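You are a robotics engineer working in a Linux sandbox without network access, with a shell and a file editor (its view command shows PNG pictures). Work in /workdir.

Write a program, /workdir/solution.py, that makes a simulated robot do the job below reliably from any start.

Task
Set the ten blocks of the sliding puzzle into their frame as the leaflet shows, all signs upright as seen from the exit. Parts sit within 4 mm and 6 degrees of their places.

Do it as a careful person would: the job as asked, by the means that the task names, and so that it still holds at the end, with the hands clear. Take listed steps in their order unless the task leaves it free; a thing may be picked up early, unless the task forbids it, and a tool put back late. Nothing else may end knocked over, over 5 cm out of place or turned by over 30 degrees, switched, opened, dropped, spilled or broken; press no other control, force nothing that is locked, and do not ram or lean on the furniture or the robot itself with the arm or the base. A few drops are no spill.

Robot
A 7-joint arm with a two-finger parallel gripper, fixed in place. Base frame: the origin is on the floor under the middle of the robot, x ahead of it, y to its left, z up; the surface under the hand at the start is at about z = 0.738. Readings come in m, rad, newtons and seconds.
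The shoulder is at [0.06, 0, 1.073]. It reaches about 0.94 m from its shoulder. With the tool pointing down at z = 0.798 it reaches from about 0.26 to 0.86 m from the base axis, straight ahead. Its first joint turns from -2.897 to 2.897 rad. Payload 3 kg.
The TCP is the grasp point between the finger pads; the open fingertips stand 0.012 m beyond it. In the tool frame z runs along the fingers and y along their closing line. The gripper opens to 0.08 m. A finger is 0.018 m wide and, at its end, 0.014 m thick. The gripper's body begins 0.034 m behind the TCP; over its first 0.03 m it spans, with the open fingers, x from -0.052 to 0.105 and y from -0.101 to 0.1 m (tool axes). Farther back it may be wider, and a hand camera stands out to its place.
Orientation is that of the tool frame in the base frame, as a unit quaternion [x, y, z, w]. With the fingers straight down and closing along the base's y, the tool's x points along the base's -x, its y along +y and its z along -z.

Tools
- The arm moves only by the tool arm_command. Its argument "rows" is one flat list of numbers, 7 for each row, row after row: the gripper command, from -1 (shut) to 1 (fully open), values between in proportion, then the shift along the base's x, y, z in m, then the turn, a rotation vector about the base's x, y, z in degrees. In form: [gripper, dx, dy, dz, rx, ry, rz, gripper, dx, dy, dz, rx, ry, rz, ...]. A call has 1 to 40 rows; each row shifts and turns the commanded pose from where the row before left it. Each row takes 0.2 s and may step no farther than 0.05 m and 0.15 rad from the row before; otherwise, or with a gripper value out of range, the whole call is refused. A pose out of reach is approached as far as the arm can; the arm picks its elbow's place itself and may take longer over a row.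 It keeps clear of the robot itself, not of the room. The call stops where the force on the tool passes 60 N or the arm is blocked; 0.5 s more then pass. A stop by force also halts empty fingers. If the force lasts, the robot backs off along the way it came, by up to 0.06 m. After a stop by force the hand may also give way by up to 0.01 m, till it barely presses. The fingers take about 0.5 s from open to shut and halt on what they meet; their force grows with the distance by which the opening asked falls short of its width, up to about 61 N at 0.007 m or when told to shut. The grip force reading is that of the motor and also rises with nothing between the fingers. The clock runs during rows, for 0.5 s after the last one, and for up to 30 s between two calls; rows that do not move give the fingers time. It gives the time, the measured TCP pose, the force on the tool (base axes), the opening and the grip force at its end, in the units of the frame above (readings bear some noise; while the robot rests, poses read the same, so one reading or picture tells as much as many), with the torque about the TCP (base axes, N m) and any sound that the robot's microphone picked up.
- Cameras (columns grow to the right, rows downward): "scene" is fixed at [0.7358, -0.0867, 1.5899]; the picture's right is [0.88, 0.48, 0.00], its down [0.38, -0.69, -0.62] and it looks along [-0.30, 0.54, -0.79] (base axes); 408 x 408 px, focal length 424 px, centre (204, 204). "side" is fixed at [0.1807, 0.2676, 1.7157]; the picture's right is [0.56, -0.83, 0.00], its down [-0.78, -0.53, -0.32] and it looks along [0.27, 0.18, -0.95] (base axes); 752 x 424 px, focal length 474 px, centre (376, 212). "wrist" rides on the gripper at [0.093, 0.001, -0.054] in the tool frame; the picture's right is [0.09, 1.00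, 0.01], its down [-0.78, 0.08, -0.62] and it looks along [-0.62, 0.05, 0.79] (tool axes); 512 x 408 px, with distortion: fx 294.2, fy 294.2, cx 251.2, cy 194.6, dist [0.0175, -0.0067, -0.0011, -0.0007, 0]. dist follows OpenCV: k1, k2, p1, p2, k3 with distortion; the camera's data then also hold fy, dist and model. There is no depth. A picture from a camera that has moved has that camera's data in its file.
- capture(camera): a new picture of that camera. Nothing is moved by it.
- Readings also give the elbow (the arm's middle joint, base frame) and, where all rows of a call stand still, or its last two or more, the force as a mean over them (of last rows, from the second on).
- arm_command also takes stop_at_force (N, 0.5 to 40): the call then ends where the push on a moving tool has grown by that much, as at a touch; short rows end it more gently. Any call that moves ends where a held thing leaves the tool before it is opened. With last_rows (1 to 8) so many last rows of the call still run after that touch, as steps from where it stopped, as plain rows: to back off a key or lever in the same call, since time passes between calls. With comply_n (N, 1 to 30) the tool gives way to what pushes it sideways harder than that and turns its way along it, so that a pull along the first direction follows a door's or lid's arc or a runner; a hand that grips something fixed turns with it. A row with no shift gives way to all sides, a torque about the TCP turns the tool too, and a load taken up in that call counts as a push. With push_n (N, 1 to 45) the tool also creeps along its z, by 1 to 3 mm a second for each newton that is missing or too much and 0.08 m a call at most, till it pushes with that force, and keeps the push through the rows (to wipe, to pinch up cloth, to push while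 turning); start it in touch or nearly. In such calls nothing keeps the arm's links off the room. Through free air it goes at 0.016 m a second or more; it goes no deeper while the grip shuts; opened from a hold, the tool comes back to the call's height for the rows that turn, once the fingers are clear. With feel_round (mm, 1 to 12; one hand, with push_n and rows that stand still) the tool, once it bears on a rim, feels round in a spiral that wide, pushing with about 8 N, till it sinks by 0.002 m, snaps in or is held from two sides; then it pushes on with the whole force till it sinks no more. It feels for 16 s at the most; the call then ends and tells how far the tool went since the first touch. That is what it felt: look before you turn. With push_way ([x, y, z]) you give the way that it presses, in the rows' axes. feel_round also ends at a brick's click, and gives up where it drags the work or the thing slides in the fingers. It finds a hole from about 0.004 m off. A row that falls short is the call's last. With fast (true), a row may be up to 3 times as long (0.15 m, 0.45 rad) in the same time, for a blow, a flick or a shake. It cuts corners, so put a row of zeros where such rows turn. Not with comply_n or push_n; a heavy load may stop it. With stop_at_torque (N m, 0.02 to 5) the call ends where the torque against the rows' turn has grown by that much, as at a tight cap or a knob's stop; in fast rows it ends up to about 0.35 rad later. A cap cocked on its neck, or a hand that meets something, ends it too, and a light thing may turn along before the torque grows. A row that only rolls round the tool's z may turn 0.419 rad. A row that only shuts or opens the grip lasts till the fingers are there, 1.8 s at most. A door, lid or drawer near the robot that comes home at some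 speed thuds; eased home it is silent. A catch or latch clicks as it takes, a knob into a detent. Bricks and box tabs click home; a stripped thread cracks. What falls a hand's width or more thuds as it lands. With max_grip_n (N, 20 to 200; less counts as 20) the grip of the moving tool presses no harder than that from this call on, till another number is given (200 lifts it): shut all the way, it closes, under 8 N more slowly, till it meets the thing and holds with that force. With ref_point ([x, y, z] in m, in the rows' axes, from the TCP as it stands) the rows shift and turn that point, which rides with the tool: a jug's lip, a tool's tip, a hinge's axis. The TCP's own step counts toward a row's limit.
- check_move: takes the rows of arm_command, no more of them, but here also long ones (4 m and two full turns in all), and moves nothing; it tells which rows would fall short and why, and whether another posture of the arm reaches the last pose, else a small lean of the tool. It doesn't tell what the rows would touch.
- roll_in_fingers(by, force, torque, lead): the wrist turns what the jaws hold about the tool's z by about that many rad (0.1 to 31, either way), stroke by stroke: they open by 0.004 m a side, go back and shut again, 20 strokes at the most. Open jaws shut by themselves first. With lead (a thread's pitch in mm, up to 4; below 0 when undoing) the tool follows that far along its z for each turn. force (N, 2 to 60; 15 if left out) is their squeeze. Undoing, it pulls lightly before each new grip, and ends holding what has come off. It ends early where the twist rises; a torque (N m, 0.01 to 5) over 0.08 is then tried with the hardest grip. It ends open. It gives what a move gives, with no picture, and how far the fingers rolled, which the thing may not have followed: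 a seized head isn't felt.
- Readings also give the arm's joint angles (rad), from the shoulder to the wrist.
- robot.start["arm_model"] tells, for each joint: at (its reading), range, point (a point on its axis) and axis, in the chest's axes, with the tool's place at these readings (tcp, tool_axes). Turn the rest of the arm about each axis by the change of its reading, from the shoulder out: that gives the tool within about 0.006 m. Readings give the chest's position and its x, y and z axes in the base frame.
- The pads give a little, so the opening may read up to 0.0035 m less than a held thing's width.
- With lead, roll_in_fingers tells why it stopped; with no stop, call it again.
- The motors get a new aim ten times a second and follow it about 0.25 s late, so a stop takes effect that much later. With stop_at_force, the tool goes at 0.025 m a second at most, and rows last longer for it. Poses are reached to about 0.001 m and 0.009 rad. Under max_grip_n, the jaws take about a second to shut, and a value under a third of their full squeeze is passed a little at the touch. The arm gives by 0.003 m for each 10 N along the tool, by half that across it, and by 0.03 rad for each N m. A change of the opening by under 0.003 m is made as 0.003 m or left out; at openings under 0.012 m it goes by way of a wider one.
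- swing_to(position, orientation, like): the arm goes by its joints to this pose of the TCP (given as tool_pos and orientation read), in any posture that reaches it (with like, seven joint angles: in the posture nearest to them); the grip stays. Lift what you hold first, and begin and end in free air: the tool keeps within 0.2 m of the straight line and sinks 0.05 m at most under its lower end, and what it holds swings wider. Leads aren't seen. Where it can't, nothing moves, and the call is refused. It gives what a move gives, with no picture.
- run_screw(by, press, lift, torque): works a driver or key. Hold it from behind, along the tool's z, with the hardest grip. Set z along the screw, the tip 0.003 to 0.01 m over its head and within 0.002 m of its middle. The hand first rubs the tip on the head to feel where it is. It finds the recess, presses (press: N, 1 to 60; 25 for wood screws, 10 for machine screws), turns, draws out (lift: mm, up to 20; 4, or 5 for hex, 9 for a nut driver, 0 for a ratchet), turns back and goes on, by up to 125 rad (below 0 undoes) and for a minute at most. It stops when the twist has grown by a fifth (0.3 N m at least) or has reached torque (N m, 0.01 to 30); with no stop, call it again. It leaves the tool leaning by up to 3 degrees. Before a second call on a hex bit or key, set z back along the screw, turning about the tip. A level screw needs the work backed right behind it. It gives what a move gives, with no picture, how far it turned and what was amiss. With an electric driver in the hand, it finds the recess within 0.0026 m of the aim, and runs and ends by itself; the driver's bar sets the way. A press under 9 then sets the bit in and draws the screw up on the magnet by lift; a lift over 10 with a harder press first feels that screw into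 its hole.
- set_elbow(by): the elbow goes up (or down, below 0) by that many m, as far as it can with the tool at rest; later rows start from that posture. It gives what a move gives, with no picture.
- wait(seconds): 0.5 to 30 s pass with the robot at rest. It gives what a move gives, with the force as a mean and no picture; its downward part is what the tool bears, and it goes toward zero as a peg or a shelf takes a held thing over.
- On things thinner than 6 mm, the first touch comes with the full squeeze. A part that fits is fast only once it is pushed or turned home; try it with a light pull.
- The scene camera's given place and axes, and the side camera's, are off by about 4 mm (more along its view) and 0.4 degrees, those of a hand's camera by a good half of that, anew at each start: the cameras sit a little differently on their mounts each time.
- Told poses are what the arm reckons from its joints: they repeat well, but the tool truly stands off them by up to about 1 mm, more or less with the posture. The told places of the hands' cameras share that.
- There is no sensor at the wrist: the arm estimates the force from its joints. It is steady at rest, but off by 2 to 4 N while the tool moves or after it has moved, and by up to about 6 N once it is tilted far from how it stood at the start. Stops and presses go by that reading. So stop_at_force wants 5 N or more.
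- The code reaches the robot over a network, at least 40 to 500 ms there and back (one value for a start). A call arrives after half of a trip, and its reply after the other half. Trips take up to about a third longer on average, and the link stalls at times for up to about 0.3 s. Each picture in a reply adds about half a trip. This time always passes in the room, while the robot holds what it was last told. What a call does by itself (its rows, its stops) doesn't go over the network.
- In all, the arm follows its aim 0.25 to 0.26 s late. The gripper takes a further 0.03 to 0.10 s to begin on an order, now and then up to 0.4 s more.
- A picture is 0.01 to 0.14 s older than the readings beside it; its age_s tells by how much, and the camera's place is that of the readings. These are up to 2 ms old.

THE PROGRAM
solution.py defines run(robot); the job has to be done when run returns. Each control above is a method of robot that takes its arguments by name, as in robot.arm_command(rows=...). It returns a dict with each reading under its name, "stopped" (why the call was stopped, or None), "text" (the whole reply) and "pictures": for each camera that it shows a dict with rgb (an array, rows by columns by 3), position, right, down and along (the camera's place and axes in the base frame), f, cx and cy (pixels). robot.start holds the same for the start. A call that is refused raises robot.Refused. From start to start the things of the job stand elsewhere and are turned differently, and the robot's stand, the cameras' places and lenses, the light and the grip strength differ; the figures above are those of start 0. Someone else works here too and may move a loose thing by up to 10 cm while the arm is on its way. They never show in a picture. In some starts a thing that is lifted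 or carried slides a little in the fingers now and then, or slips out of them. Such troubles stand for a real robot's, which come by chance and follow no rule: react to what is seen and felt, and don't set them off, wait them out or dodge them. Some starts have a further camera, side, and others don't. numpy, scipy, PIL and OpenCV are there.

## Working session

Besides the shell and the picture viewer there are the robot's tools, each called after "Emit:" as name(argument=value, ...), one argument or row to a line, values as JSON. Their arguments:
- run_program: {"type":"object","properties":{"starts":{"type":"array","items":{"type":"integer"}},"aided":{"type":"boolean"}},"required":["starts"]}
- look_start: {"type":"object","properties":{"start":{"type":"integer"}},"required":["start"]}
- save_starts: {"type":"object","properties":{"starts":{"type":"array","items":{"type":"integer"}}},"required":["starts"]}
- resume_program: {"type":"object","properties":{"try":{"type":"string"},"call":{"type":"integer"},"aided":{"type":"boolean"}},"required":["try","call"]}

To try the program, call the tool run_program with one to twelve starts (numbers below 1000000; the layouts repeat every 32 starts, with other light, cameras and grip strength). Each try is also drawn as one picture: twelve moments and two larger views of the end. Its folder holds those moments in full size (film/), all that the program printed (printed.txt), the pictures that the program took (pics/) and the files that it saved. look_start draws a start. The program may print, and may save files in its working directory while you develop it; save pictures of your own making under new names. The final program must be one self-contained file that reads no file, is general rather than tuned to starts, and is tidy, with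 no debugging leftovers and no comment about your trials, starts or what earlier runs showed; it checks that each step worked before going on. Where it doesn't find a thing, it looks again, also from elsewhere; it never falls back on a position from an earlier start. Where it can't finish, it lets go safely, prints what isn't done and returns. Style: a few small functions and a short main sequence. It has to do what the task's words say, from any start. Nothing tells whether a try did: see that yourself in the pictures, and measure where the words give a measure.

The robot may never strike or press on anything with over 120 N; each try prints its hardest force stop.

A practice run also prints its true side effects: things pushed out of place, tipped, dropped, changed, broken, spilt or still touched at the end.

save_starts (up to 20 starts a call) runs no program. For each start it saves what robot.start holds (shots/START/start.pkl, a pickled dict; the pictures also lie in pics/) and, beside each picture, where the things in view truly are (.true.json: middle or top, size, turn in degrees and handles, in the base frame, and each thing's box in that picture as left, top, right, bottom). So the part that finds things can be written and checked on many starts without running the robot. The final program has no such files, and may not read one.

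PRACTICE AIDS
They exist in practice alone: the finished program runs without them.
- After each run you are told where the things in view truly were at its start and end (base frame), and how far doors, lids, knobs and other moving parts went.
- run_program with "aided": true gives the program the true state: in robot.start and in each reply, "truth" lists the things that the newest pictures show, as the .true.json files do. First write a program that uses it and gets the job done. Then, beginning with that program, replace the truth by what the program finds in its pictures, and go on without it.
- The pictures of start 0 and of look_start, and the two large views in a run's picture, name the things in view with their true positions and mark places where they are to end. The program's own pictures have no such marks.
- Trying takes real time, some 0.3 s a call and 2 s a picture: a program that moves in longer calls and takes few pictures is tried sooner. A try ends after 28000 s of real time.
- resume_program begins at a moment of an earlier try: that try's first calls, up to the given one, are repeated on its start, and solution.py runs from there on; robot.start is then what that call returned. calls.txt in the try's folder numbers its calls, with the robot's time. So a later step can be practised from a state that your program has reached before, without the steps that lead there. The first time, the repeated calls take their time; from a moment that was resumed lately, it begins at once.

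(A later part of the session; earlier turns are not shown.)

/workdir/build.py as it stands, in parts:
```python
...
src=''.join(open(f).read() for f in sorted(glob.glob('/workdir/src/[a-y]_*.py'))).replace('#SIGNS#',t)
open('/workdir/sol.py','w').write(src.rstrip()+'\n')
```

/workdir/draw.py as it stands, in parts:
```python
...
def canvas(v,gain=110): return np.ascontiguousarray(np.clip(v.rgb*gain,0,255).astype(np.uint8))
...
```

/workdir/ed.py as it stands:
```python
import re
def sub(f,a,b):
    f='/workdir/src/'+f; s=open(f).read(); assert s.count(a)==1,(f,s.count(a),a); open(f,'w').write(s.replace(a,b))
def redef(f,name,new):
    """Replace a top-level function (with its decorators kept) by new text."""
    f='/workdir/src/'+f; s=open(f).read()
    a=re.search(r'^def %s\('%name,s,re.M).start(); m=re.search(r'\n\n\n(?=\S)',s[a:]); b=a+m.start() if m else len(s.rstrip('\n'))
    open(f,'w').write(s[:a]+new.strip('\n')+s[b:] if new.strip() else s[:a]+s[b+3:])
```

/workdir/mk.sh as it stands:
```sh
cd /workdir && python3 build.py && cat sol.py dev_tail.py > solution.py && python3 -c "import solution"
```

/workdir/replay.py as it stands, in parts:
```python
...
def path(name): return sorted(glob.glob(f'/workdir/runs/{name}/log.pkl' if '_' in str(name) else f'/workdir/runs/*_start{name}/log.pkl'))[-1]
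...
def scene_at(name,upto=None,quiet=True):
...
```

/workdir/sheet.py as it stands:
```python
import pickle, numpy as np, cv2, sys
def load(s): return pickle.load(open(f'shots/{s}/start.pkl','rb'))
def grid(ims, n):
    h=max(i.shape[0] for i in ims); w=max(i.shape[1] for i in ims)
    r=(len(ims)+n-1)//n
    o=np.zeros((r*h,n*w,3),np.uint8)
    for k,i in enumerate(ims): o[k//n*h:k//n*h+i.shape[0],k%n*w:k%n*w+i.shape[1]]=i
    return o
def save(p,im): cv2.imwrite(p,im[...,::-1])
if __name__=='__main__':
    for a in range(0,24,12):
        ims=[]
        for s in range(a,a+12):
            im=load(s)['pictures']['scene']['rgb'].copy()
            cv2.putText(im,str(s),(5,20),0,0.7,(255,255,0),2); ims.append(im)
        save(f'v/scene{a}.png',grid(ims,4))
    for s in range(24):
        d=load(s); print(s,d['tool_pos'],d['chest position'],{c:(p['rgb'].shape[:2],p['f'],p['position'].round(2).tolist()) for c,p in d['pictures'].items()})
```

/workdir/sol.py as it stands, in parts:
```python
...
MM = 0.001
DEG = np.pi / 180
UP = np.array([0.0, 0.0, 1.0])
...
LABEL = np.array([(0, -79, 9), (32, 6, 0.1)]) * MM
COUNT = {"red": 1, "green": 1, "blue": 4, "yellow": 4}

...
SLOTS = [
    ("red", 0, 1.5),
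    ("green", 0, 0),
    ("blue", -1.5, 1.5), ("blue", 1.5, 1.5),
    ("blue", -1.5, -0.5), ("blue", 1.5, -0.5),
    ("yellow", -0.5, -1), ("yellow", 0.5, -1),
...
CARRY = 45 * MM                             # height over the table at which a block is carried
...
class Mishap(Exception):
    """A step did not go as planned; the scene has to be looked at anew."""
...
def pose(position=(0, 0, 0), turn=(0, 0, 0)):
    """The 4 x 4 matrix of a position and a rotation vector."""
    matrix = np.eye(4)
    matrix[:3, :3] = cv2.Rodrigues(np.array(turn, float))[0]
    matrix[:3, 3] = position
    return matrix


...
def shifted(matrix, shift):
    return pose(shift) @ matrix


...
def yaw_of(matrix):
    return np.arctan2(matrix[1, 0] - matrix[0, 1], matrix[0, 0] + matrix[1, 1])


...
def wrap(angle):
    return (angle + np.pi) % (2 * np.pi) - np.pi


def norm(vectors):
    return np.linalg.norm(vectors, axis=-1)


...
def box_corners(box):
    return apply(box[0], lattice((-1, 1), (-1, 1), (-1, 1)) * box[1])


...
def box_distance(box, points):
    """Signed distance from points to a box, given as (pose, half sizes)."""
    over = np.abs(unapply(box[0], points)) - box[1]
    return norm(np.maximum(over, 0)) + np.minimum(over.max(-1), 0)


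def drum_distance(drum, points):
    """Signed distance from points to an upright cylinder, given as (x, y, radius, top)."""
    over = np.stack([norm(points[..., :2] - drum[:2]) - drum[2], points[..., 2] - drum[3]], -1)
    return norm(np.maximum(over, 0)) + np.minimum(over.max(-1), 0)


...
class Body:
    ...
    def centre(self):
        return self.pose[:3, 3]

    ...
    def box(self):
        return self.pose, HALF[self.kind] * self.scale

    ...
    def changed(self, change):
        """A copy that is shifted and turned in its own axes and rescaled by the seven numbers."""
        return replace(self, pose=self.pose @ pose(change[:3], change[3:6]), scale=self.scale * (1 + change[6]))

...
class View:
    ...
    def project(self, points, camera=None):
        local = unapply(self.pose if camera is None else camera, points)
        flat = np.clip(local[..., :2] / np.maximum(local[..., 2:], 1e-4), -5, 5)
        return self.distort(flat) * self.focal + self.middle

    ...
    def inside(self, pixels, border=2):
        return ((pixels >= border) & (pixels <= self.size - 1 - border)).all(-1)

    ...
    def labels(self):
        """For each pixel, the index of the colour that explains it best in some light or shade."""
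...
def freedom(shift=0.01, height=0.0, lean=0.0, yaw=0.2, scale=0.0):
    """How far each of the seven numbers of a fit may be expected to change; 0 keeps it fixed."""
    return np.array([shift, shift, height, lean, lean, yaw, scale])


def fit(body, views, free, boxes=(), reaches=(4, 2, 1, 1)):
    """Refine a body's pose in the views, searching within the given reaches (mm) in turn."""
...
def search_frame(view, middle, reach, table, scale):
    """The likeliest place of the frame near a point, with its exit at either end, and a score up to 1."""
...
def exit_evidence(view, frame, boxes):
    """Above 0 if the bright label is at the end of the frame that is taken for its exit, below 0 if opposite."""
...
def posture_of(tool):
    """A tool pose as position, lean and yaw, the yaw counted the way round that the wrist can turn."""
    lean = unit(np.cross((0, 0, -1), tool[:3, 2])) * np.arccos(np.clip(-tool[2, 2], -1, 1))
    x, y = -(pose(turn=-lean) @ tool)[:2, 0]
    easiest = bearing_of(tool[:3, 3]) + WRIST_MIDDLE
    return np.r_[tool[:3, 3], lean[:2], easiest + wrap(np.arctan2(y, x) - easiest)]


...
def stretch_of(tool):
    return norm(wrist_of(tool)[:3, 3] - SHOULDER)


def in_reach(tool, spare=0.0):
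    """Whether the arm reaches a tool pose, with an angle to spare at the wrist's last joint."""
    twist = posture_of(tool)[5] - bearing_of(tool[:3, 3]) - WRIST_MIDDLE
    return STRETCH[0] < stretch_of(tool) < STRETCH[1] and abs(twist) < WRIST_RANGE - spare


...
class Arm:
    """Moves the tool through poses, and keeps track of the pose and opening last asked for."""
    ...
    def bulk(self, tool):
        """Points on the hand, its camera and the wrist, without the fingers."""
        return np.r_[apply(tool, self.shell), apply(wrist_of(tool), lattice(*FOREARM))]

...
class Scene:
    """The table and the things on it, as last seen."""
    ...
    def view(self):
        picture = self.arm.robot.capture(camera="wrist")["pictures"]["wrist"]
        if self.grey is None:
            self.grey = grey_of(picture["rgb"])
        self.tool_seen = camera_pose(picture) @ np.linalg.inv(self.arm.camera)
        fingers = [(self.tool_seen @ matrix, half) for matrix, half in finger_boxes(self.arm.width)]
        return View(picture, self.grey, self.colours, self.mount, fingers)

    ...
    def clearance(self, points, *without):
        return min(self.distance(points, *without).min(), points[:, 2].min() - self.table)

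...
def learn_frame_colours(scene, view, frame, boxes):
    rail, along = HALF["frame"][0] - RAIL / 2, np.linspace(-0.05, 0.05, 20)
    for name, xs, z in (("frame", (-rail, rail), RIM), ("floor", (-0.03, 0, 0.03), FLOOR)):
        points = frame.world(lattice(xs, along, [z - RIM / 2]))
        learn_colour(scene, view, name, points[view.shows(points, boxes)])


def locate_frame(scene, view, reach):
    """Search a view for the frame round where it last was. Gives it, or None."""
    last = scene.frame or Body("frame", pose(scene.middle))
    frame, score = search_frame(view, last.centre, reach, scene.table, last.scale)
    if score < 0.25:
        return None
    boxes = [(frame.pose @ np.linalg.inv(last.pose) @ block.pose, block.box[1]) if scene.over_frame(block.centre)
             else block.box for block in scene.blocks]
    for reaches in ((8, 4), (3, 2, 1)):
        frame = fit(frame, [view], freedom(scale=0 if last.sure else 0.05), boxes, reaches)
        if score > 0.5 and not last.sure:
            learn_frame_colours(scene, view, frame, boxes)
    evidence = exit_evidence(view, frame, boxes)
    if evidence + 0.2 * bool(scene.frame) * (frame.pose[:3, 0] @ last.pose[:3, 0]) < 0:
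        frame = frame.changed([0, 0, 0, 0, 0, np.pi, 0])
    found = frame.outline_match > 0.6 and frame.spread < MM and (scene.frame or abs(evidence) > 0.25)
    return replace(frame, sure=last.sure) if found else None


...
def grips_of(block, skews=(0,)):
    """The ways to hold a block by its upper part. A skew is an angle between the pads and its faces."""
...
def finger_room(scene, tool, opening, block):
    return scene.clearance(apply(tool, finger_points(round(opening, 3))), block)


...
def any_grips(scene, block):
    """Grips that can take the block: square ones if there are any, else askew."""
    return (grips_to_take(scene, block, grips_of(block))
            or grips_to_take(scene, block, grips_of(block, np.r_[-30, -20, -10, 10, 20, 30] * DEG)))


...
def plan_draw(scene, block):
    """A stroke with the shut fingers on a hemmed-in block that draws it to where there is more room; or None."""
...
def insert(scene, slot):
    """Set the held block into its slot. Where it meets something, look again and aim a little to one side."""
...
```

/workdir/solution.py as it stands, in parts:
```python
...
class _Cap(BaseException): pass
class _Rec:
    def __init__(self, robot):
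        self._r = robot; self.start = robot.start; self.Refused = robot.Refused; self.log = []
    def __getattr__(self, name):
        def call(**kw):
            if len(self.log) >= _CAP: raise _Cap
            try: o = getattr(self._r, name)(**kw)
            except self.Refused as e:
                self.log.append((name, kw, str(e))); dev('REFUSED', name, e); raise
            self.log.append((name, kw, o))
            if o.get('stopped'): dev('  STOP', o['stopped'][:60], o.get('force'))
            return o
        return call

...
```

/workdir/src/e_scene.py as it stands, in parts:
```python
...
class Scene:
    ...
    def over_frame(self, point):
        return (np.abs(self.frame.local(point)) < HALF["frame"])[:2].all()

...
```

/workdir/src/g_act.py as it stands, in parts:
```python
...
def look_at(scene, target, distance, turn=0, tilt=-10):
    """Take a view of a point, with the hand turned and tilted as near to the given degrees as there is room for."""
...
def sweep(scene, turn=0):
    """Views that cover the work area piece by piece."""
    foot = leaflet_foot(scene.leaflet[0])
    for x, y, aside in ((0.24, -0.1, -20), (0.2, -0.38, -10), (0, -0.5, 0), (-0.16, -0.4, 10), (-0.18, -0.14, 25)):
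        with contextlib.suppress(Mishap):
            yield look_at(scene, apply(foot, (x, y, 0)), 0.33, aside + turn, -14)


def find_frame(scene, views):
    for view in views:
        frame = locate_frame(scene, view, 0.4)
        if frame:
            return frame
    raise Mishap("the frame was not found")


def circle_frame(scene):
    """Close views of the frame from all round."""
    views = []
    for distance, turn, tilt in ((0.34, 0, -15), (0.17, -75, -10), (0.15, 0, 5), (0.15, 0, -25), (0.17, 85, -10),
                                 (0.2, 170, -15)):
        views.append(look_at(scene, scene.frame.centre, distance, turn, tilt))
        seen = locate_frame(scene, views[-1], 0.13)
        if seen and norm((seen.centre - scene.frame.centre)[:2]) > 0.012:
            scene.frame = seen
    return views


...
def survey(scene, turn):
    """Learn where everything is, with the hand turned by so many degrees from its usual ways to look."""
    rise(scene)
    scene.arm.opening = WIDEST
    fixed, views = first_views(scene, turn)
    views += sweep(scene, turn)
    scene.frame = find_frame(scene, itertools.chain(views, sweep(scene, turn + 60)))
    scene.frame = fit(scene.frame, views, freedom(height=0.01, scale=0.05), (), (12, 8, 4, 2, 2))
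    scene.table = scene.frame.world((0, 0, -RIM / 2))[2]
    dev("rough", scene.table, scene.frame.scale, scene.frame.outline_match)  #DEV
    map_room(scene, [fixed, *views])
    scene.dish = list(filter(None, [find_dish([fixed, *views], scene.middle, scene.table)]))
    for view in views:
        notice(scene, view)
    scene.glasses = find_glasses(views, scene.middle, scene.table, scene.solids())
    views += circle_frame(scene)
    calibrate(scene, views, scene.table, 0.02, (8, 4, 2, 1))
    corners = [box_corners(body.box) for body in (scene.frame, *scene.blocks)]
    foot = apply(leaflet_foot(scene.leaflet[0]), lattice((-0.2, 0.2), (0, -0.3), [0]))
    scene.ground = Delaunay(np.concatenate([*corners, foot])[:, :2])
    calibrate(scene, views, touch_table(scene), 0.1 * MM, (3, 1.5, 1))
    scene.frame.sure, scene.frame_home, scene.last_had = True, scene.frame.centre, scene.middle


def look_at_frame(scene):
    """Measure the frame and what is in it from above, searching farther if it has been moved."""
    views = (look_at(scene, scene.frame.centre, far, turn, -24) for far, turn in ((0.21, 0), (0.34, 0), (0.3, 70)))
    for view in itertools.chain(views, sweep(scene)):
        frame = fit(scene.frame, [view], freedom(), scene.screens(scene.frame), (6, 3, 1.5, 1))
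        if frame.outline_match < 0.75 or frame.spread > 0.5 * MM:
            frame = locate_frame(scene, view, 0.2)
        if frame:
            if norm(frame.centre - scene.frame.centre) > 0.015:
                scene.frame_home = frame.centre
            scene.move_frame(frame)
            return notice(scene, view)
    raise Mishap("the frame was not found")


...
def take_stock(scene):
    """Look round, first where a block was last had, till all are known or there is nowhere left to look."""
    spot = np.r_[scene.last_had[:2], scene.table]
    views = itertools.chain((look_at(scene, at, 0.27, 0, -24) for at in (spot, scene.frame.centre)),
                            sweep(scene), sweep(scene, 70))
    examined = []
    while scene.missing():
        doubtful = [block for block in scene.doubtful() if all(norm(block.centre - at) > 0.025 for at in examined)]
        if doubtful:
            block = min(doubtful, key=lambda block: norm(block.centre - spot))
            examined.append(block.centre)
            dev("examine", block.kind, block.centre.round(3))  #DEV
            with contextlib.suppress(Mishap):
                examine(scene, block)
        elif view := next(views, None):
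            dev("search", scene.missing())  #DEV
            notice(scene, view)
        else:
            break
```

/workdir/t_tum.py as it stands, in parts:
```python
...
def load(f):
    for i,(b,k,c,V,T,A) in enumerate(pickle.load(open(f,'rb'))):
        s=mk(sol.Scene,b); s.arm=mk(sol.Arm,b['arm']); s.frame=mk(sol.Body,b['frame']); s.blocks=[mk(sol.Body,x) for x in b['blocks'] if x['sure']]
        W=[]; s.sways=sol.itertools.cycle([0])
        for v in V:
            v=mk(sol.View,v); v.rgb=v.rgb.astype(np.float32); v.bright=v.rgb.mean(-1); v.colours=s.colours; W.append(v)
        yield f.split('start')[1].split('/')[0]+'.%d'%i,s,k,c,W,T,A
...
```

```bash
cd /workdir && grep -v -E "confirm|in hand|slid|way|  frame" runs/022_start110/dev.txt | head -30; export OMP_NUM_THREADS=1; python3 - <<'E'
from replay import *
import sol
from sol import *
s,r=scene_at('022_start110',124)
print(s.table,s.frame.scale,np.round(s.dish,3),np.round(s.glasses,3))
for t in r.start['truth']: print(t['name'],t['centre'],t['size'],t['yaw'])
import pickle
b=min(s.blocks,key=lambda b:norm(b.centre[:2]-(0.715,0.522)))
print(b.centre,yaw_of(b.pose)/DEG)
G=grips_of(b)
print(len(G),'reach',sum(in_reach(b.pose@g.pose) for g in G),'reach2',sum(in_reach(b.pose@g.pose,5*DEG) and in_reach(shifted(b.pose@g.pose,UP*CARRY),5*DEG) for g in G))
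for g in G:
    t=b.pose@g.pose
    if in_reach(t,5*DEG) and in_reach(shifted(t,UP*CARRY),5*DEG):
        p=posture_of(t); P=s.arm.bulk(t)
        print(np.round(p[3:]/DEG),round(g.depth*1e3),'stretch %.3f'%stretch_of(t),'fing %.1f'%(1e3*finger_room(s,t,g.width+.008,b)),'bulk %.1f'%(1e3*s.clearance(P,b)),'glass',[round(1e3*drum_distance(d,P).min()) for d in s.glasses+s.dish],'leaf %.0f'%(1e3*box_distance(s.leaflet[0],P).min()))
print(len(any_grips(s,b)),plan_draw(s,b))
E
```

```text
[25] rough 0.7486 0.9082 0.9462
[43] sightings [10, 5, 4, 6, 6, 10, 5, 3, 4, 6, 5]
[47]   STOP stopped in row 20: the force on the tool changed by as much  [-0.4, -0.2, 0.0]
[48] sightings [10, 5, 4, 6, 6, 10, 5, 3, 4, 6, 5]
[48] ('red', 0, 1.5) direct cost 1.2 tilt 0 depth 10 [0.663 0.411 0.755]
[63]   placed [[0.4, 0.2]] []
[63] ('green', 0, 0) direct cost 0.3 tilt 0 depth 14 [0.27  0.633 0.755]
[78]   placed [[0.3, 0.2], [-0.9, 0.6]] []
[78] ('blue', -1.5, 1.5) direct cost 0.7 tilt -8 depth 10 [0.399 0.556 0.755]
[93]   placed [[1.7, 1.1], [1.7, 0.8], [-0.3, 0.1]] []
[93] ('blue', 1.5, 1.5) direct cost 0.7 tilt 0 depth 10 [0.496 0.344 0.755]
[108]   placed [[-1.1, 0.7], [-1.1, 0.7], [-0.3, 0.1], [0.2, 0.2]] []
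[108] ('blue', -1.5, -0.5) direct cost 1.7 tilt -8 depth 10 [0.507 0.441 0.755]
[123]   placed [[-1.7, 0.5], [-0.4, 0.6], [-1.2, 0.2], [1.2, 0.2], [-1.0, -0.1]] []
[123] MISHAP the hand can't bring a blue block to its place
[127] MISHAP the hand can't bring a blue block to its place
[131] MISHAP the hand can't bring a blue block to its place
[135] MISHAP the hand can't bring a blue block to its place
[139] MISHAP the hand can't bring a blue block to its place
[143] MISHAP the hand can't bring a blue block to its place
[147] MISHAP the hand can't bring a blue block to its place
[151] MISHAP the hand can't bring a blue block to its place
[155] MISHAP the hand can't bring a blue block to its place
[159] MISHAP the hand can't bring a blue block to its place
[163] MISHAP the hand can't bring a blue block to its place
[167] MISHAP the hand can't bring a blue block to its place
[171] MISHAP the hand can't bring a blue block to its place
[175] MISHAP the hand can't bring a blue block to its place
[179] MISHAP the hand can't bring a blue block to its place
[183] MISHAP the hand can't bring a blue block to its place
0.7454981544695006 0.9209666283956581 [[0.731 0.248 0.077 0.771]] [[0.754 0.444 0.029 0.814]
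 [0.856 0.425 0.029 0.814]
 [0.881 0.304 0.029 0.814]
 [0.712 0.228 0.029 0.814]
 [0.926 0.244 0.029 0.814]]
puzzle frame [0.552, 0.544, 0.753] [0.13, 0.157, 0.017] -126.0
big red block [0.663, 0.411, 0.754] [0.053, 0.053, 0.019] 32.0
wide green block [0.269, 0.633, 0.754] [0.053, 0.026, 0.019] -73.0
long blue block [0.715, 0.522, 0.754] [0.026, 0.053, 0.019] 82.0
long blue block [0.399, 0.556, 0.754] [0.026, 0.053, 0.019] 112.0
long blue block [0.497, 0.344, 0.754] [0.026, 0.053, 0.019] -177.0
long blue block [0.506, 0.441, 0.754] [0.026, 0.053, 0.019] -40.0
small yellow block [0.567, 0.388, 0.754] [0.026, 0.026, 0.019] -59.0
small yellow block [0.33, 0.465, 0.754] [0.026, 0.026, 0.019] 103.0
small yellow block [0.544, 0.267, 0.754] [0.026, 0.026, 0.019] -143.0
small yellow block [0.326, 0.717, 0.754] [0.026, 0.026, 0.019] -3.0
[0.71482769 0.5214771  0.75470782] 81.64617998443214
240 reach 42 reach2 42
[24. -3. 82.] 14 stretch 0.705 fing 4.6 bulk -8.9 glass [-9, 24, 125, 128, 198, 61] leaf 24
[24. -3. 82.] 10 stretch 0.704 fing 8.7 bulk -4.8 glass [-5, 25, 126, 128, 199, 61] leaf 26
[24. -3. 82.] 6 stretch 0.703 fing 12.9 bulk -0.6 glass [-1, 25, 127, 128, 200, 62] leaf 27
[ -7. -47. 172.] 14 stretch 0.684 fing 4.6 bulk -9.2 glass [35, 117, 198, 158, 269, 107] leaf -9
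[ -7. -47. 172.] 10 stretch 0.683 fing 8.7 bulk -7.3 glass [35, 119, 198, 160, 269, 108] leaf -7
[ -7. -47. 172.] 6 stretch 0.682 fing 12.9 bulk -5.4 glass [35, 121, 198, 162, 269, 110] leaf -5
[ -7. -47. 172.] 14 stretch 0.693 fing 4.6 bulk -16.1 glass [21, 105, 185, 147, 256, 102] leaf -16
[ -7. -47. 172.] 10 stretch 0.692 fing 8.7 bulk -14.2 glass [21, 107, 185, 149, 256, 103] leaf -14
[ -7. -47. 172.] 6 stretch 0.691 fing 12.6 bulk -12.3 glass [21, 110, 185, 151, 256, 105] leaf -12
[ -7. -47. 172.] 14 stretch 0.676 fing 4.6 bulk -6.2 glass [50, 129, 211, 170, 282, 113] leaf -2
[ -7. -47. 172.] 10 stretch 0.675 fing 8.7 bulk -8.1 glass [50, 131, 211, 171, 282, 114] leaf -0
[ -7. -47. 172.] 6 stretch 0.674 fing 12.9 bulk -3.9 glass [50, 132, 211, 171, 282, 116] leaf 1
[ -6. -40. 172.] 14 stretch 0.690 fing 4.6 bulk -10.6 glass [29, 103, 192, 161, 264, 105] leaf -11
[ -6. -40. 172.] 10 stretch 0.689 fing 8.7 bulk -8.7 glass [29, 105, 192, 163, 264, 107] leaf -9
[ -6. -40. 172.] 6 stretch 0.688 fing 12.9 bulk -6.8 glass [29, 107, 192, 165, 264, 108] leaf -7
[ -6. -40. 172.] 14 stretch 0.698 fing 4.6 bulk -17.5 glass [15, 92, 179, 150, 251, 101] leaf -17
[ -6. -40. 172.] 10 stretch 0.697 fing 8.7 bulk -15.6 glass [15, 94, 179, 152, 251, 102] leaf -16
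[ -6. -40. 172.] 6 stretch 0.696 fing 12.1 bulk -13.7 glass [15, 96, 179, 154, 251, 104] leaf -14
[ -6. -40. 172.] 14 stretch 0.681 fing 4.6 bulk -3.7 glass [44, 115, 206, 169, 276, 111] leaf -4
[ -6. -40. 172.] 10 stretch 0.680 fing 8.7 bulk -1.8 glass [44, 117, 206, 169, 276, 112] leaf -2
[ -6. -40. 172.] 6 stretch 0.679 fing 12.9 bulk 0.1 glass [44, 119, 206, 169, 276, 114] leaf 0
[ -5. -32. 172.] 14 stretch 0.698 fing 4.6 bulk -13.4 glass [23, 90, 187, 163, 258, 103] leaf -13
[ -5. -32. 172.] 10 stretch 0.697 fing 8.7 bulk -11.5 glass [23, 92, 187, 163, 258, 105] leaf -12
[ -5. -32. 172.] 6 stretch 0.696 fing 12.9 bulk -9.6 glass [23, 94, 187, 163, 258, 106] leaf -10
[ -5. -32. 172.] 14 stretch 0.706 fing 4.6 bulk -20.3 glass [9, 79, 174, 156, 246, 99] leaf -20
[ -5. -32. 172.] 10 stretch 0.706 fing 8.7 bulk -18.4 glass [9, 81, 174, 158, 246, 101] leaf -18
[ -5. -32. 172.] 6 stretch 0.705 fing 11.2 bulk -16.5 glass [9, 83, 174, 160, 246, 103] leaf -17
[ -5. -32. 172.] 14 stretch 0.689 fing 4.6 bulk -6.5 glass [38, 101, 200, 167, 271, 108] leaf -6
[ -5. -32. 172.] 10 stretch 0.688 fing 8.7 bulk -4.6 glass [38, 103, 200, 167, 271, 110] leaf -5
[ -5. -32. 172.] 6 stretch 0.687 fing 12.9 bulk -2.7 glass [38, 105, 200, 167, 271, 111] leaf -3
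[ -3. -24. 172.] 14 stretch 0.708 fing 4.6 bulk -16.7 glass [17, 77, 181, 162, 253, 101] leaf -17
[ -3. -24. 172.] 10 stretch 0.707 fing 8.7 bulk -14.8 glass [17, 79, 181, 162, 253, 103] leaf -15
[ -3. -24. 172.] 6 stretch 0.707 fing 12.9 bulk -12.9 glass [17, 80, 181, 162, 253, 104] leaf -13
[ -3. -24. 172.] 14 stretch 0.699 fing 4.6 bulk -9.8 glass [31, 88, 195, 165, 266, 106] leaf -10
[ -3. -24. 172.] 10 stretch 0.698 fing 8.7 bulk -7.9 glass [31, 90, 195, 165, 266, 107] leaf -8
[ -3. -24. 172.] 6 stretch 0.698 fing 12.9 bulk -6.0 glass [31, 91, 195, 165, 266, 109] leaf -6
[ -3. -24.  -8.] 14 stretch 0.708 fing 4.6 bulk -16.7 glass [17, 103, 181, 162, 253, 101] leaf -17
[ -3. -24.  -8.] 10 stretch 0.707 fing 8.7 bulk -14.8 glass [17, 104, 181, 162, 253, 103] leaf -15
[ -3. -24.  -8.] 6 stretch 0.707 fing 12.9 bulk -12.9 glass [17, 104, 181, 162, 253, 104] leaf -13
[ -3. -24.  -8.] 14 stretch 0.699 fing 4.6 bulk -9.8 glass [29, 117, 195, 165, 266, 106] leaf -10
[ -3. -24.  -8.] 10 stretch 0.698 fing 8.7 bulk -8.8 glass [30, 117, 195, 165, 266, 107] leaf -8
[ -3. -24.  -8.] 6 stretch 0.698 fing 12.9 bulk -6.0 glass [31, 118, 195, 165, 266, 109] leaf -6
0 None
```

```bash
cd /workdir && export OMP_NUM_THREADS=1; python3 show.py 022_start110 4 10 13 28; python3 -c "
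import cv2,numpy as np
a=cv2.imread('v/a.png'); b=cv2.resize(cv2.imread('runs/022_start110/pics/000_scene.png'),(612,612)); a[:612,:612]=b; cv2.imwrite('v/a.png',cv2.resize(a,None,fx=.8,fy=.8))"; grep -h "0.715\|0.714" runs/*_start{14,46,78}/dev.txt | head
```

```text
[272] ('blue', 1.5, -0.5) ASIDE blue cost 12.2 tilt -24 depth 10 [0.715 0.521 0.755]grep: runs/*_start46/dev.txt: No such file or directory
```

View /workdir/v/a.png

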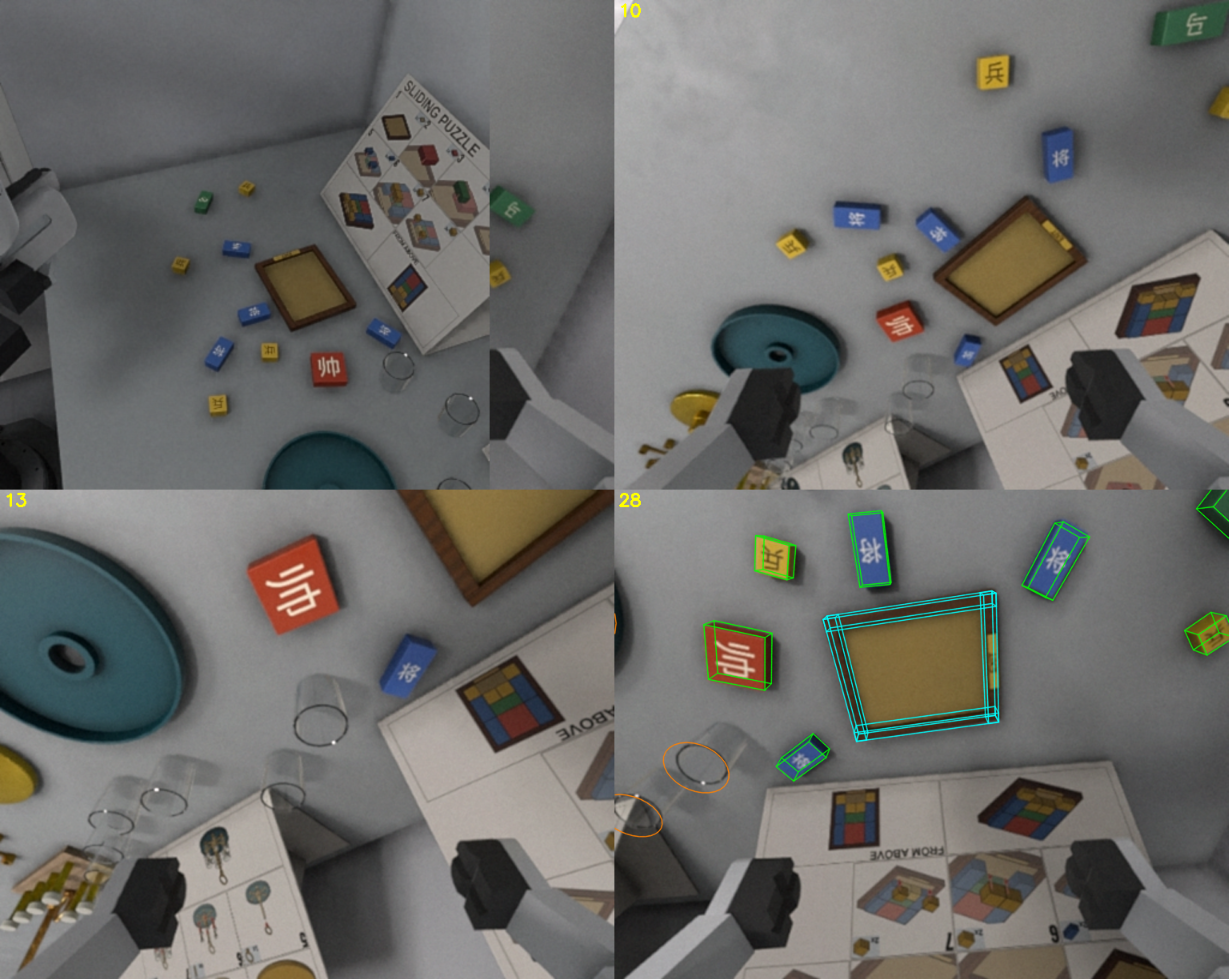

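```bash
cd /workdir && python3 - <<'E'
from ed import *
sub('e_scene.py','''    frame, score = search_frame(view, last.centre, reach, scene.table, last.scale)
''','''    frame, score = max((search_frame(view, last.centre, reach, scene.table, scale)
                        for scale in ([last.scale] if scene.frame else SCALES)), key=lambda found: found[1])
''')
sub('a_base.py','''COUNT = {''','''SCALES = np.arange(0.86, 1.15, 0.04)
COUNT = {''')
E
sh mk.sh; cat > t_first.py <<'E'
"""First frame estimate from each of the first views, over all logged runs."""
import sys,glob,pickle,numpy as np,re,time
from multiprocessing import Pool
from replay import *
import sol
from sol import *
def one(d):
    try: st,log=pickle.load(open(d,'rb'))
    except Exception: return None
    F=[t for t in st.get('truth',[]) if 'frame' in t['name']]
    if not F: return None
    caps=[o for n,k,o in log if n=='capture' and k['camera']=='wrist'][:8]
    class R:
        start=st
        def capture(self,camera): return self.o
    r=R(); out=[]; grey=None; t0=time.time()
    for o in caps:
        F=[t for t in o.get('truth',[]) if 'frame' in t['name']] or F
        s=Scene(Arm(r)); s.grey=grey; r.o=o; v=s.view(); grey=s.grey; s.middle=np.array(F[0]['centre'])+(.05,-.08,0)
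        f=locate_frame(s,v,0.3)
        if f is None: out.append('-')
        else:
            e=norm((f.centre-F[0]['centre'])[:2]); y=abs(wrap(yaw_of(f.pose)-F[0]['yaw']*DEG))/DEG
            out.append('ok' if e<.025 and y<6 else 'BAD(%.0f,%.0f,%.2f)'%(e*1e3,y,f.outline_match))
    return d[5:-8],round(F[0]['size'][1]/.17,2),F[0]['foot_top_z'][0],' '.join(out),round(time.time()-t0)
if __name__=='__main__':
    D={re.findall(r'start(\d+)',d)[0]:d for d in sorted(glob.glob('runs/*/log.pkl')) if d[5:8]>='012'}
    with Pool(2) as p:
        for o in p.imap(one,list(D.values())[::-1]):
            if o: print(*o,flush=True)
E
export OMP_NUM_THREADS=1; timeout 570 python3 t_first.py
```

```text
023_start115 1.08 0.747 ok ok ok - BAD(31,90,0.94) ok BAD(17,90,0.78) - 22
022_start117 1.07 0.735 - ok - - - ok ok - 22
022_start116 1.06 0.742 - - - - - - - - 21
022_start114 0.93 0.744 ok ok ok - - ok ok - 22
022_start113 0.97 0.748 ok ok ok - - - - - 21
022_start112 0.99 0.744 ok ok ok ok - BAD(16,89,1.00) - - 22
022_start111 0.96 0.745 ok ok ok - - ok ok - 21
022_start110 0.92 0.745 ok ok ok - - ok - - 21
022_start109 0.99 0.731 ok ok ok - ok ok ok - 21
022_start108 0.95 0.731 ok ok ok - - ok ok - 21
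022_start107 0.93 0.733 ok ok ok - - - ok ok 22
022_start106 1.06 0.749 ok ok ok - ok - - - 22
021_start99 1.08 0.738 ok ok ok - - ok - - 22
021_start98 1.06 0.731 ok ok ok - ok ok ok - 22
021_start97 0.96 0.749 - ok - - ok ok - - 22
021_start96 1.0 0.738 ok ok ok - ok ok ok - 22
021_start105 0.99 0.738 ok ok ok - - ok ok - 22
021_start104 1.07 0.733 ok ok ok - - ok - - 22
021_start103 1.04 0.732 ok ok ok - ok ok ok - 22
021_start102 0.92 0.744 ok ok ok - - - ok - 22
021_start101 0.98 0.735 ok ok ok - ok ok ok - 20
021_start100 0.97 0.742 ok ok ok - BAD(23,90,1.00) ok ok ok 20
018_start85 1.07 0.735 - ok - - BAD(26,180,0.89) ok ok - 20
018_start84 1.06 0.742 BAD(30,89,1.00) - - - - ok - - 21
018_start83 1.08 0.747 ok ok ok - ok ok - - 21
018_start82 0.93 0.744 ok ok ok - - - ok - 21
018_start81 0.97 0.748 ok ok ok - ok - - - 20
018_start80 0.99 0.744 ok - ok - ok - - - 20
020_start79 0.96 0.745 ok ok ok - - - - - 21
018_start78 0.92 0.745 ok ok ok - - ok BAD(20,90,1.00) - 21
017_start77 0.99 0.731  0
017_start76 0.95 0.731  0
017_start75 0.93 0.733  0
017_start74 1.06 0.749  0
017_start73 0.99 0.738  0
017_start72 1.07 0.733  0
017_start71 1.04 0.732  0
017_start70 0.92 0.744  0
017_start69 0.98 0.735  0
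017_start67 1.08 0.738  0
017_start65 0.96 0.749  0
017_start64 1.0 0.738  0
016_start43 0.93 0.733 ok ok ok - - ok ok ok 21
016_start39 1.04 0.732 ok ok ok - ok ok ok - 21
016_start37 0.98 0.735 ok ok ok - ok ok ok - 21
016_start34 1.06 0.731 ok ok ok - - ok ok - 21
016_start33 0.96 0.749 - ok - - - ok - - 21
015_start48 0.99 0.744 ok - ok ok ok - - - 21
015_start23 0.92 0.744 ok ok ok - - - ok - 20
015_start22 0.95 0.733 ok ok ok - - - ok - 20
015_start21 1.07 0.735 - ok - - - ok ok - 20
015_start20 1.06 0.742 - - - - - ok - - 20
015_start19 1.08 0.747 ok ok ok - - - - - 20
015_start18 0.93 0.744 ok ok ok - - - ok - 21
015_start17 0.97 0.748 ok ok ok - - ok - - 20
015_start15 0.96 0.745 ok ok ok - - - ok - 20
014_start9 0.99 0.738 ok ok ok - ok ok - ok 20
014_start7 1.04 0.732 - ok ok - ok ok - ok 20
014_start5 0.98 0.735 ok ok ok - ok ok - ok 20
014_start3 1.08 0.738 ok ok ok - - ok - ok 20
016_start16 0.99 0.744 ok - ok - - - - - 20
014_start14 0.92 0.745 ok ok ok - - - - ok 20
014_start12 0.95 0.731 ok ok ok - - ok - ok 20
014_start11 0.93 0.733 ok ok ok - - ok ok ok 20
014_start10 1.06 0.749 ok ok ok - ok - - ok 21
```

```bash
cd /workdir && export OMP_NUM_THREADS=1; cat > /tmp/a.py <<'E'
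import sys; sys.path.insert(0,'/workdir')
from replay import *
import sol,draw,cv2
from sol import *
from sheet import grid,save
V=[]
for name,idx in (('022_start116',0),('022_start116',1),('022_start117',0),('021_start97',0)):
    st,log=pickle.load(open(path(name),'rb')); o=[o for n,k,o in log if n=='capture' and k['camera']=='wrist'][idx]
    F=[t for t in st['truth'] if 'frame' in t['name']][0]
    class R:
        start=st
        def capture(self,camera): return o
    s=Scene(Arm(R())); v=s.view(); s.middle=np.array(F['centre'])
    lab=v.labels()
    R_=[search_frame(v,s.middle,0.3,s.table,k) for k in SCALES]
    print([(round(k,2),round(yaw_of(f.pose)/DEG),round(float(sc),2)) for k,(f,sc) in zip(SCALES.tolist(),R_)],F['yaw'])
    f,sc=max(R_,key=lambda x:x[1]); g=f
    for reaches in ((8, 4), (3, 2, 1)):
        g = fit(g, [v], freedom(scale=0.05), [], reaches); learn_frame_colours(s,v,g,[])
    print(g.outline_match,g.spread,exit_evidence(v,g,[]))
    pal=np.array([(128,128,128),(255,0,0),(0,255,0),(0,0,255),(255,255,0),(255,200,150),(100,50,0),(0,128,128)],np.uint8)
    im=draw.canvas(v,120); draw.box(im,v,g.box,(0,255,0))
    V.extend([im,pal[lab]])
save('v/a.png',cv2.resize(grid(V,4),None,fx=.8,fy=.8))
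E
python3 /tmp/a.py
```

```text
[(0.86, 50, 0.24), (0.9, 50, 0.22), (0.94, 50, 0.2), (0.98, 50, 0.18), (1.02, 50, 0.16), (1.06, 145, 0.15), (1.1, 145, 0.14), (1.14, 145, 0.13)] -40.0
1.0 0.004443027875590232 -0.6
[(0.86, 50, 0.78), (0.9, 50, 0.75), (0.94, 50, 0.66), (0.98, 50, 0.57), (1.02, 140, 0.57), (1.06, 140, 0.56), (1.1, 140, 0.51), (1.14, 140, 0.46)] -40.0
0.9305555555555556 0.0007480628662883497 0.0
[(0.86, 175, 0.75), (0.9, 175, 0.68), (0.94, 175, 0.56), (0.98, 85, 0.52), (1.02, 85, 0.54), (1.06, 85, 0.52), (1.1, 85, 0.46), (1.14, 85, 0.39)] 84.0
1.0 0.0002661001767036523 -0.08167493
[(0.86, 0, 0.69), (0.9, 0, 0.59), (0.94, 90, 0.57), (0.98, 90, 0.57), (1.02, 90, 0.52), (1.06, 90, 0.46), (1.1, 90, 0.41), (1.14, 90, 0.36)] -91.0
1.0 0.00028072338003327474 0.0
```

View /workdir/v/a.png

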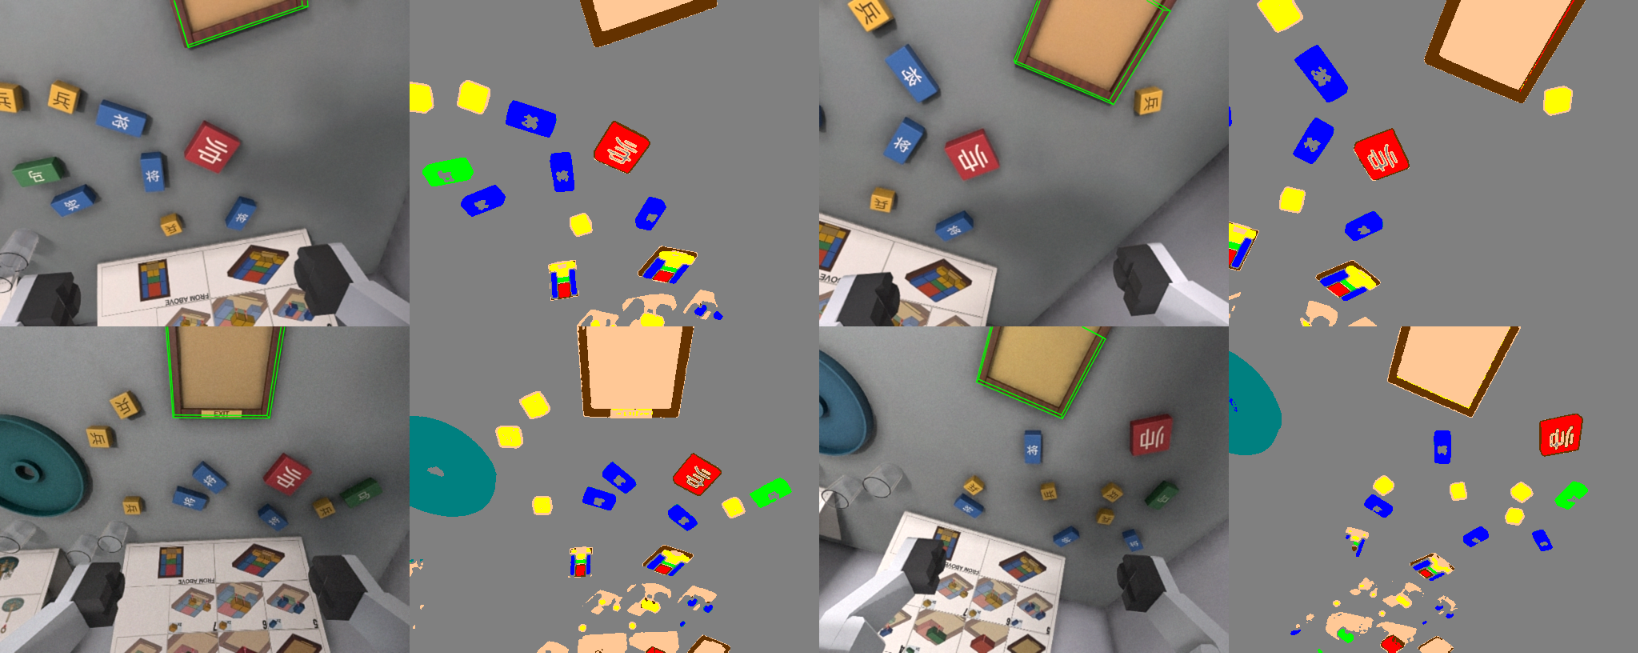

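```bash
cd /workdir && export OMP_NUM_THREADS=1; cat > t_dump.py <<'E'
"""Pickle the surveyed scenes of logged runs (needs the code version that made them)."""
import sys,glob,pickle,re
from multiprocessing import Pool
from replay import *
import sol
def one(d):
    name=d.split('/')[1]
    L=open(d[:-7]+'dev.txt').read().splitlines(); n=[int(re.findall(r'\d+',l)[0]) for l in L if 'sightings' in l][-1]
    s,r=scene_at(name,n)
    if not (s.frame and s.frame.sure): return name,'no'
    s.arm.robot=None; s.arm.reading={k:v for k,v in s.arm.reading.items() if k!='pictures'}; s.sways=None
    pickle.dump(s,open(f'scenes/{name}.pkl','wb')); return name,len(s.blocks)
if __name__=='__main__':
    with Pool(2) as p:
        for o in p.imap(one,sorted(sum((glob.glob(f'runs/{a}*/log.pkl') for a in sys.argv[1:]),[]))): print(*o,end='; ',flush=True)
E
mkdir -p scenes; python3 - <<'E'
s=open('/workdir/runs/022_start110/solution.py').read(); open('/workdir/sol.py','w').write(s[:s.index('class _Rec')])
E
timeout 570 python3 t_dump.py 021 022
```

```text
021_start100 10; 021_start101 10; 021_start102 10; 021_start103 10; 021_start104 10; 021_start105 10; 021_start96 10; 021_start97 10; 021_start98 10; 021_start99 10; 022_start106 10; 022_start107 10; 022_start108 10; 022_start109 10; 022_start110 10; 022_start111 10; 022_start112 10; 022_start113 10; 022_start114 10; 022_start116 10; 022_start117 10; 
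```

```bash
cd /workdir && export OMP_NUM_THREADS=1; python3 - <<'E'
from ed import *
redef('e_scene.py','locate_frame','''
def locate_frame(scene, view, last, reach):
    """Search a view for the frame round where it was last seen. Gives it, or None."""
    frame, score = max((search_frame(view, last.centre, reach, scene.table, scale)
                        for scale in ([last.scale] if scene.frame else SCALES)), key=lambda found: found[1])
    if score < 0.25:
        return None
    boxes = [(frame.pose @ np.linalg.inv(last.pose) @ block.pose, block.box[1]) if scene.over_frame(block.centre)
             else block.box for block in scene.blocks]
    for reaches in ((8, 4), (3, 2, 1)):
        frame = fit(frame, [view], freedom(scale=0 if last.sure else 0.05), boxes, reaches)
        if score > 0.5 and not last.sure:
            learn_frame_colours(scene, view, frame, boxes)
    evidence = exit_evidence(view, frame, boxes)
    if evidence + 0.2 * bool(scene.frame) * (frame.pose[:3, 0] @ last.pose[:3, 0]) < 0:
        frame = frame.changed([0, 0, 0, 0, 0, np.pi, 0])
    as_before = scene.frame and frame.pose[:3, 0] @ last.pose[:3, 0] > 0.9
    plain = view.inside(view.project(box_corners(frame.box))).mean() > 0.7 and abs(evidence) > 0.25
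    found = frame.outline_match > 0.6 and frame.spread < MM and (as_before or plain)
    return replace(frame, sure=last.sure) if found else None
''')
redef('g_act.py','find_frame','''
def find_frame(scene, views, turn):
    """The frame and a new view of the whole of it, aimed by the views that show any of it."""
    glimpses = sorted((search_frame(view, scene.middle, 0.4, scene.table, 1.0) for view in views),
                      key=lambda found: -found[1])
    for (glimpse, _), aside in zip(glimpses, (0, 50, -50, 0)):
        view = look_at(scene, glimpse.centre, 0.33, turn + aside, -15)
        if frame := locate_frame(scene, view, glimpse, 0.15):
            return frame, view
    raise Mishap("the frame was not found")
''')
sub('g_act.py','''    for distance, turn, tilt in ((0.34, 0, -15), (0.17, -75, -10), (0.15, 0, 5), (0.15, 0, -25), (0.17, 85, -10),
                                 (0.2, 170, -15)):''','''    for distance, turn, tilt in ((0.17, -75, -10), (0.15, 0, 5), (0.15, 0, -25), (0.17, 85, -10), (0.2, 170, -15)):''')
sub('g_act.py','locate_frame(scene, views[-1], 0.13)','locate_frame(scene, views[-1], scene.frame, 0.13)')
sub('g_act.py','locate_frame(scene, view, 0.2)','locate_frame(scene, view, scene.frame, 0.2)')
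sub('g_act.py','''    scene.frame = find_frame(scene, itertools.chain(views, sweep(scene, turn + 60)))
    scene.frame = fit(scene.frame, views,''','''    frame, view = find_frame(scene, views, turn)
    views.append(view)
    scene.frame = fit(frame, views,''')
sub('g_act.py','''    scene.glasses = find_glasses''','''    if sum(block.sure for block in scene.blocks) < len(SLOTS) / 2:
        raise Mishap("too few blocks were made out")
    scene.glasses = find_glasses''')
sub('g_act.py','''        if doubtful:
''','''        if doubtful and len(examined) < 8:
''')
E
sh mk.sh; python3 - <<'E'
s=open('t_first.py').read()
s=s.replace("[:8]\n","[:9]\n").replace("    for o in caps:\n","""    if not caps: return None
    s=Scene(Arm(r)); V=[]
    for o in caps: r.o=o; V.append(s.view())
    s.middle=np.array(F[0]['centre'])+(.1,.1,0); grey=s.grey
    G=sorted((search_frame(v,s.middle,.4,s.table,1.) for v in V[:8]),key=lambda f:-f[1])
    out+=['%.0f/%.2f'%(norm((g.centre-F[0]['centre'])[:2])*1e3,sc) for g,sc in G[:4]]
    for o in caps[8:]:
""").replace("locate_frame(s,v,0.3)","locate_frame(s,v,G[0][0],0.15); R_=[search_frame(v,G[0][0].centre,.15,s.table,k) for k in SCALES]; W=[abs(np.sin(yaw_of(g.pose)-F[0]['yaw']*DEG))>.5 for g,sc in R_]; out.append('right %.2f wrong %.2f'%tuple(max([sc for (g,sc),w in zip(R_,W) if w==x],default=0) for x in (False,True)))").replace("out.append('ok' if","out.append('ok %.2f'%f.outline_match if").replace(">='012'",">='015'")
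open('t_first.py','w').write(s)
E
timeout 570 python3 t_first.py
```

```text
023_start115 1.08 0.747 38/0.72 30/0.71 30/0.68 31/0.66 right 0.86 wrong 0.76 ok 1.00 7
022_start117 1.07 0.735 8/0.84 1/0.74 2/0.70 2/0.53 right 0.81 wrong 0.73 ok 1.00 7
022_start116 1.06 0.742 4/0.84 8/0.59 8/0.57 538/0.20 right 0.92 wrong 0.81 ok 1.00 8
022_start114 0.93 0.744 1/0.84 2/0.79 2/0.78 1/0.78 right 0.85 wrong 0.47 ok 1.00 8
022_start113 0.97 0.748 8/0.93 6/0.92 7/0.92 12/0.79 right 0.92 wrong 0.76 ok 1.00 8
022_start112 0.99 0.744 4/0.90 4/0.90 1/0.84 4/0.76 right 0.89 wrong 0.76 ok 1.00 8
022_start111 0.96 0.745 7/0.90 6/0.89 4/0.88 6/0.85 right 0.89 wrong 0.70 ok 1.00 7
022_start110 0.92 0.745 1/0.70 4/0.69 4/0.68 6/0.58 right 0.78 wrong 0.45 ok 1.00 8
022_start109 0.99 0.731 5/0.91 7/0.90 5/0.88 7/0.87 right 0.89 wrong 0.70 ok 1.00 7
022_start108 0.95 0.731 4/0.65 4/0.61 4/0.55 5/0.55 right 0.80 wrong 0.43 ok 1.00 7
022_start107 0.93 0.733 14/0.58 15/0.57 15/0.57 14/0.52 right 0.83 wrong 0.46 ok 1.00 7
022_start106 1.06 0.749 19/0.62 19/0.60 23/0.59 4/0.58 right 0.84 wrong 0.78 ok 1.00 7
021_start99 1.08 0.738 1/0.77 2/0.76 4/0.75 6/0.74 right 0.92 wrong 0.80 ok 1.00 7
021_start98 1.06 0.731 2/0.84 1/0.84 2/0.83 14/0.82 right 0.89 wrong 0.81 ok 1.00 7
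021_start97 0.96 0.749 7/0.88 4/0.78 1/0.64 2/0.56 right 0.86 wrong 0.71 ok 1.00 7
021_start96 1.0 0.738 1/0.93 1/0.89 4/0.88 1/0.88 right 0.87 wrong 0.75 ok 1.00 7
021_start105 0.99 0.738 3/0.92 3/0.90 3/0.90 3/0.89 right 0.90 wrong 0.74 ok 1.00 7
021_start104 1.07 0.733 2/0.86 1/0.85 1/0.83 12/0.81 right 0.92 wrong 0.81 ok 1.00 8
021_start103 1.04 0.732 1/0.94 4/0.92 4/0.92 9/0.88 right 0.93 wrong 0.75 ok 1.00 8
021_start102 0.92 0.744 1/0.68 2/0.68 4/0.67 9/0.64 right 0.80 wrong 0.45 ok 1.00 8
021_start101 0.98 0.735 7/0.84 5/0.82 3/0.82 3/0.81 right 0.92 wrong 0.50 ok 1.00 8
021_start100 0.97 0.742 5/0.84 2/0.84 5/0.83 5/0.82 right 0.85 wrong 0.64 ok 1.00 8
018_start85 1.07 0.735 5/0.87 2/0.78 6/0.75 4/0.65 right 0.84 wrong 0.73 ok 1.00 8
018_start84 1.06 0.742 7/0.78 8/0.59 27/0.45 21/0.28 right 0.84 wrong 0.79 ok 1.00 8
018_start83 1.08 0.747 18/0.74 19/0.74 16/0.73 16/0.73 right 0.93 wrong 0.81 ok 1.00 8
018_start82 0.93 0.744 4/0.81 1/0.80 1/0.80 4/0.79 right 0.88 wrong 0.49 ok 1.00 8
018_start81 0.97 0.748 7/0.88 6/0.88 8/0.87 8/0.86 right 0.83 wrong 0.70 ok 1.00 8
018_start80 0.99 0.744 13/0.88 14/0.87 4/0.83 8/0.74 right 0.89 wrong 0.78 ok 1.00 8
020_start79 0.96 0.745 4/0.58 2/0.58 4/0.56 4/0.55 right 0.56 wrong 0.48 ok 1.00 8
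018_start78 0.92 0.745 6/0.74 7/0.73 6/0.73 4/0.44 right 0.84 wrong 0.47 ok 1.00 8
016_start43 0.93 0.733 12/0.60 8/0.59 8/0.59 5/0.58 right 0.86 wrong 0.48 ok 1.00 8
016_start39 1.04 0.732 4/0.93 4/0.91 4/0.84 5/0.82 right 0.91 wrong 0.78 ok 1.00 8
016_start37 0.98 0.735 5/0.85 5/0.79 5/0.79 5/0.78 right 0.80 wrong 0.63 ok 1.00 7
016_start34 1.06 0.731 1/0.88 1/0.87 1/0.87 7/0.83 right 0.87 wrong 0.80 ok 1.00 7
016_start33 0.96 0.749 7/0.93 1/0.74 7/0.74 2/0.69 right 0.92 wrong 0.74 ok 1.00 7
015_start48 0.99 0.744 1/0.93 4/0.92 6/0.82 1/0.79 right 0.91 wrong 0.77 ok 1.00 7
015_start4 0.97 0.742 5/0.86 5/0.86 5/0.86 5/0.84 right 0.90 wrong 0.68 ok 1.00 7
015_start23 0.92 0.744 3/0.75 3/0.75 5/0.73 6/0.66 right 0.92 wrong 0.52 ok 1.00 7
015_start22 0.95 0.733 11/0.64 11/0.64 20/0.64 8/0.64 right 0.88 wrong 0.49 ok 1.00 7
015_start21 1.07 0.735 2/0.91 6/0.81 4/0.73 7/0.57 right 0.87 wrong 0.75 ok 1.00 7
015_start20 1.06 0.742 8/0.84 10/0.66 10/0.46 541/0.19 right 0.95 wrong 0.81 ok 1.00 7
015_start2 1.06 0.731 4/0.82 4/0.82 2/0.81 3/0.77 right 0.89 wrong 0.81 ok 1.00 7
015_start19 1.08 0.747 8/0.76 6/0.75 4/0.74 11/0.60 right 0.89 wrong 0.79 ok 1.00 7
015_start18 0.93 0.744 4/0.75 4/0.75 1/0.75 4/0.73 right 0.81 wrong 0.44 ok 1.00 7
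015_start17 0.97 0.748 6/0.89 8/0.87 7/0.86 12/0.77 right 0.77 wrong 0.69 ok 1.00 7
016_start16 0.99 0.744 4/0.93 4/0.93 4/0.73 3/0.73 right 0.91 wrong 0.78 ok 1.00 7
015_start15 0.96 0.745 6/0.92 7/0.91 6/0.91 4/0.90 right 0.92 wrong 0.71 ok 1.00 7
```

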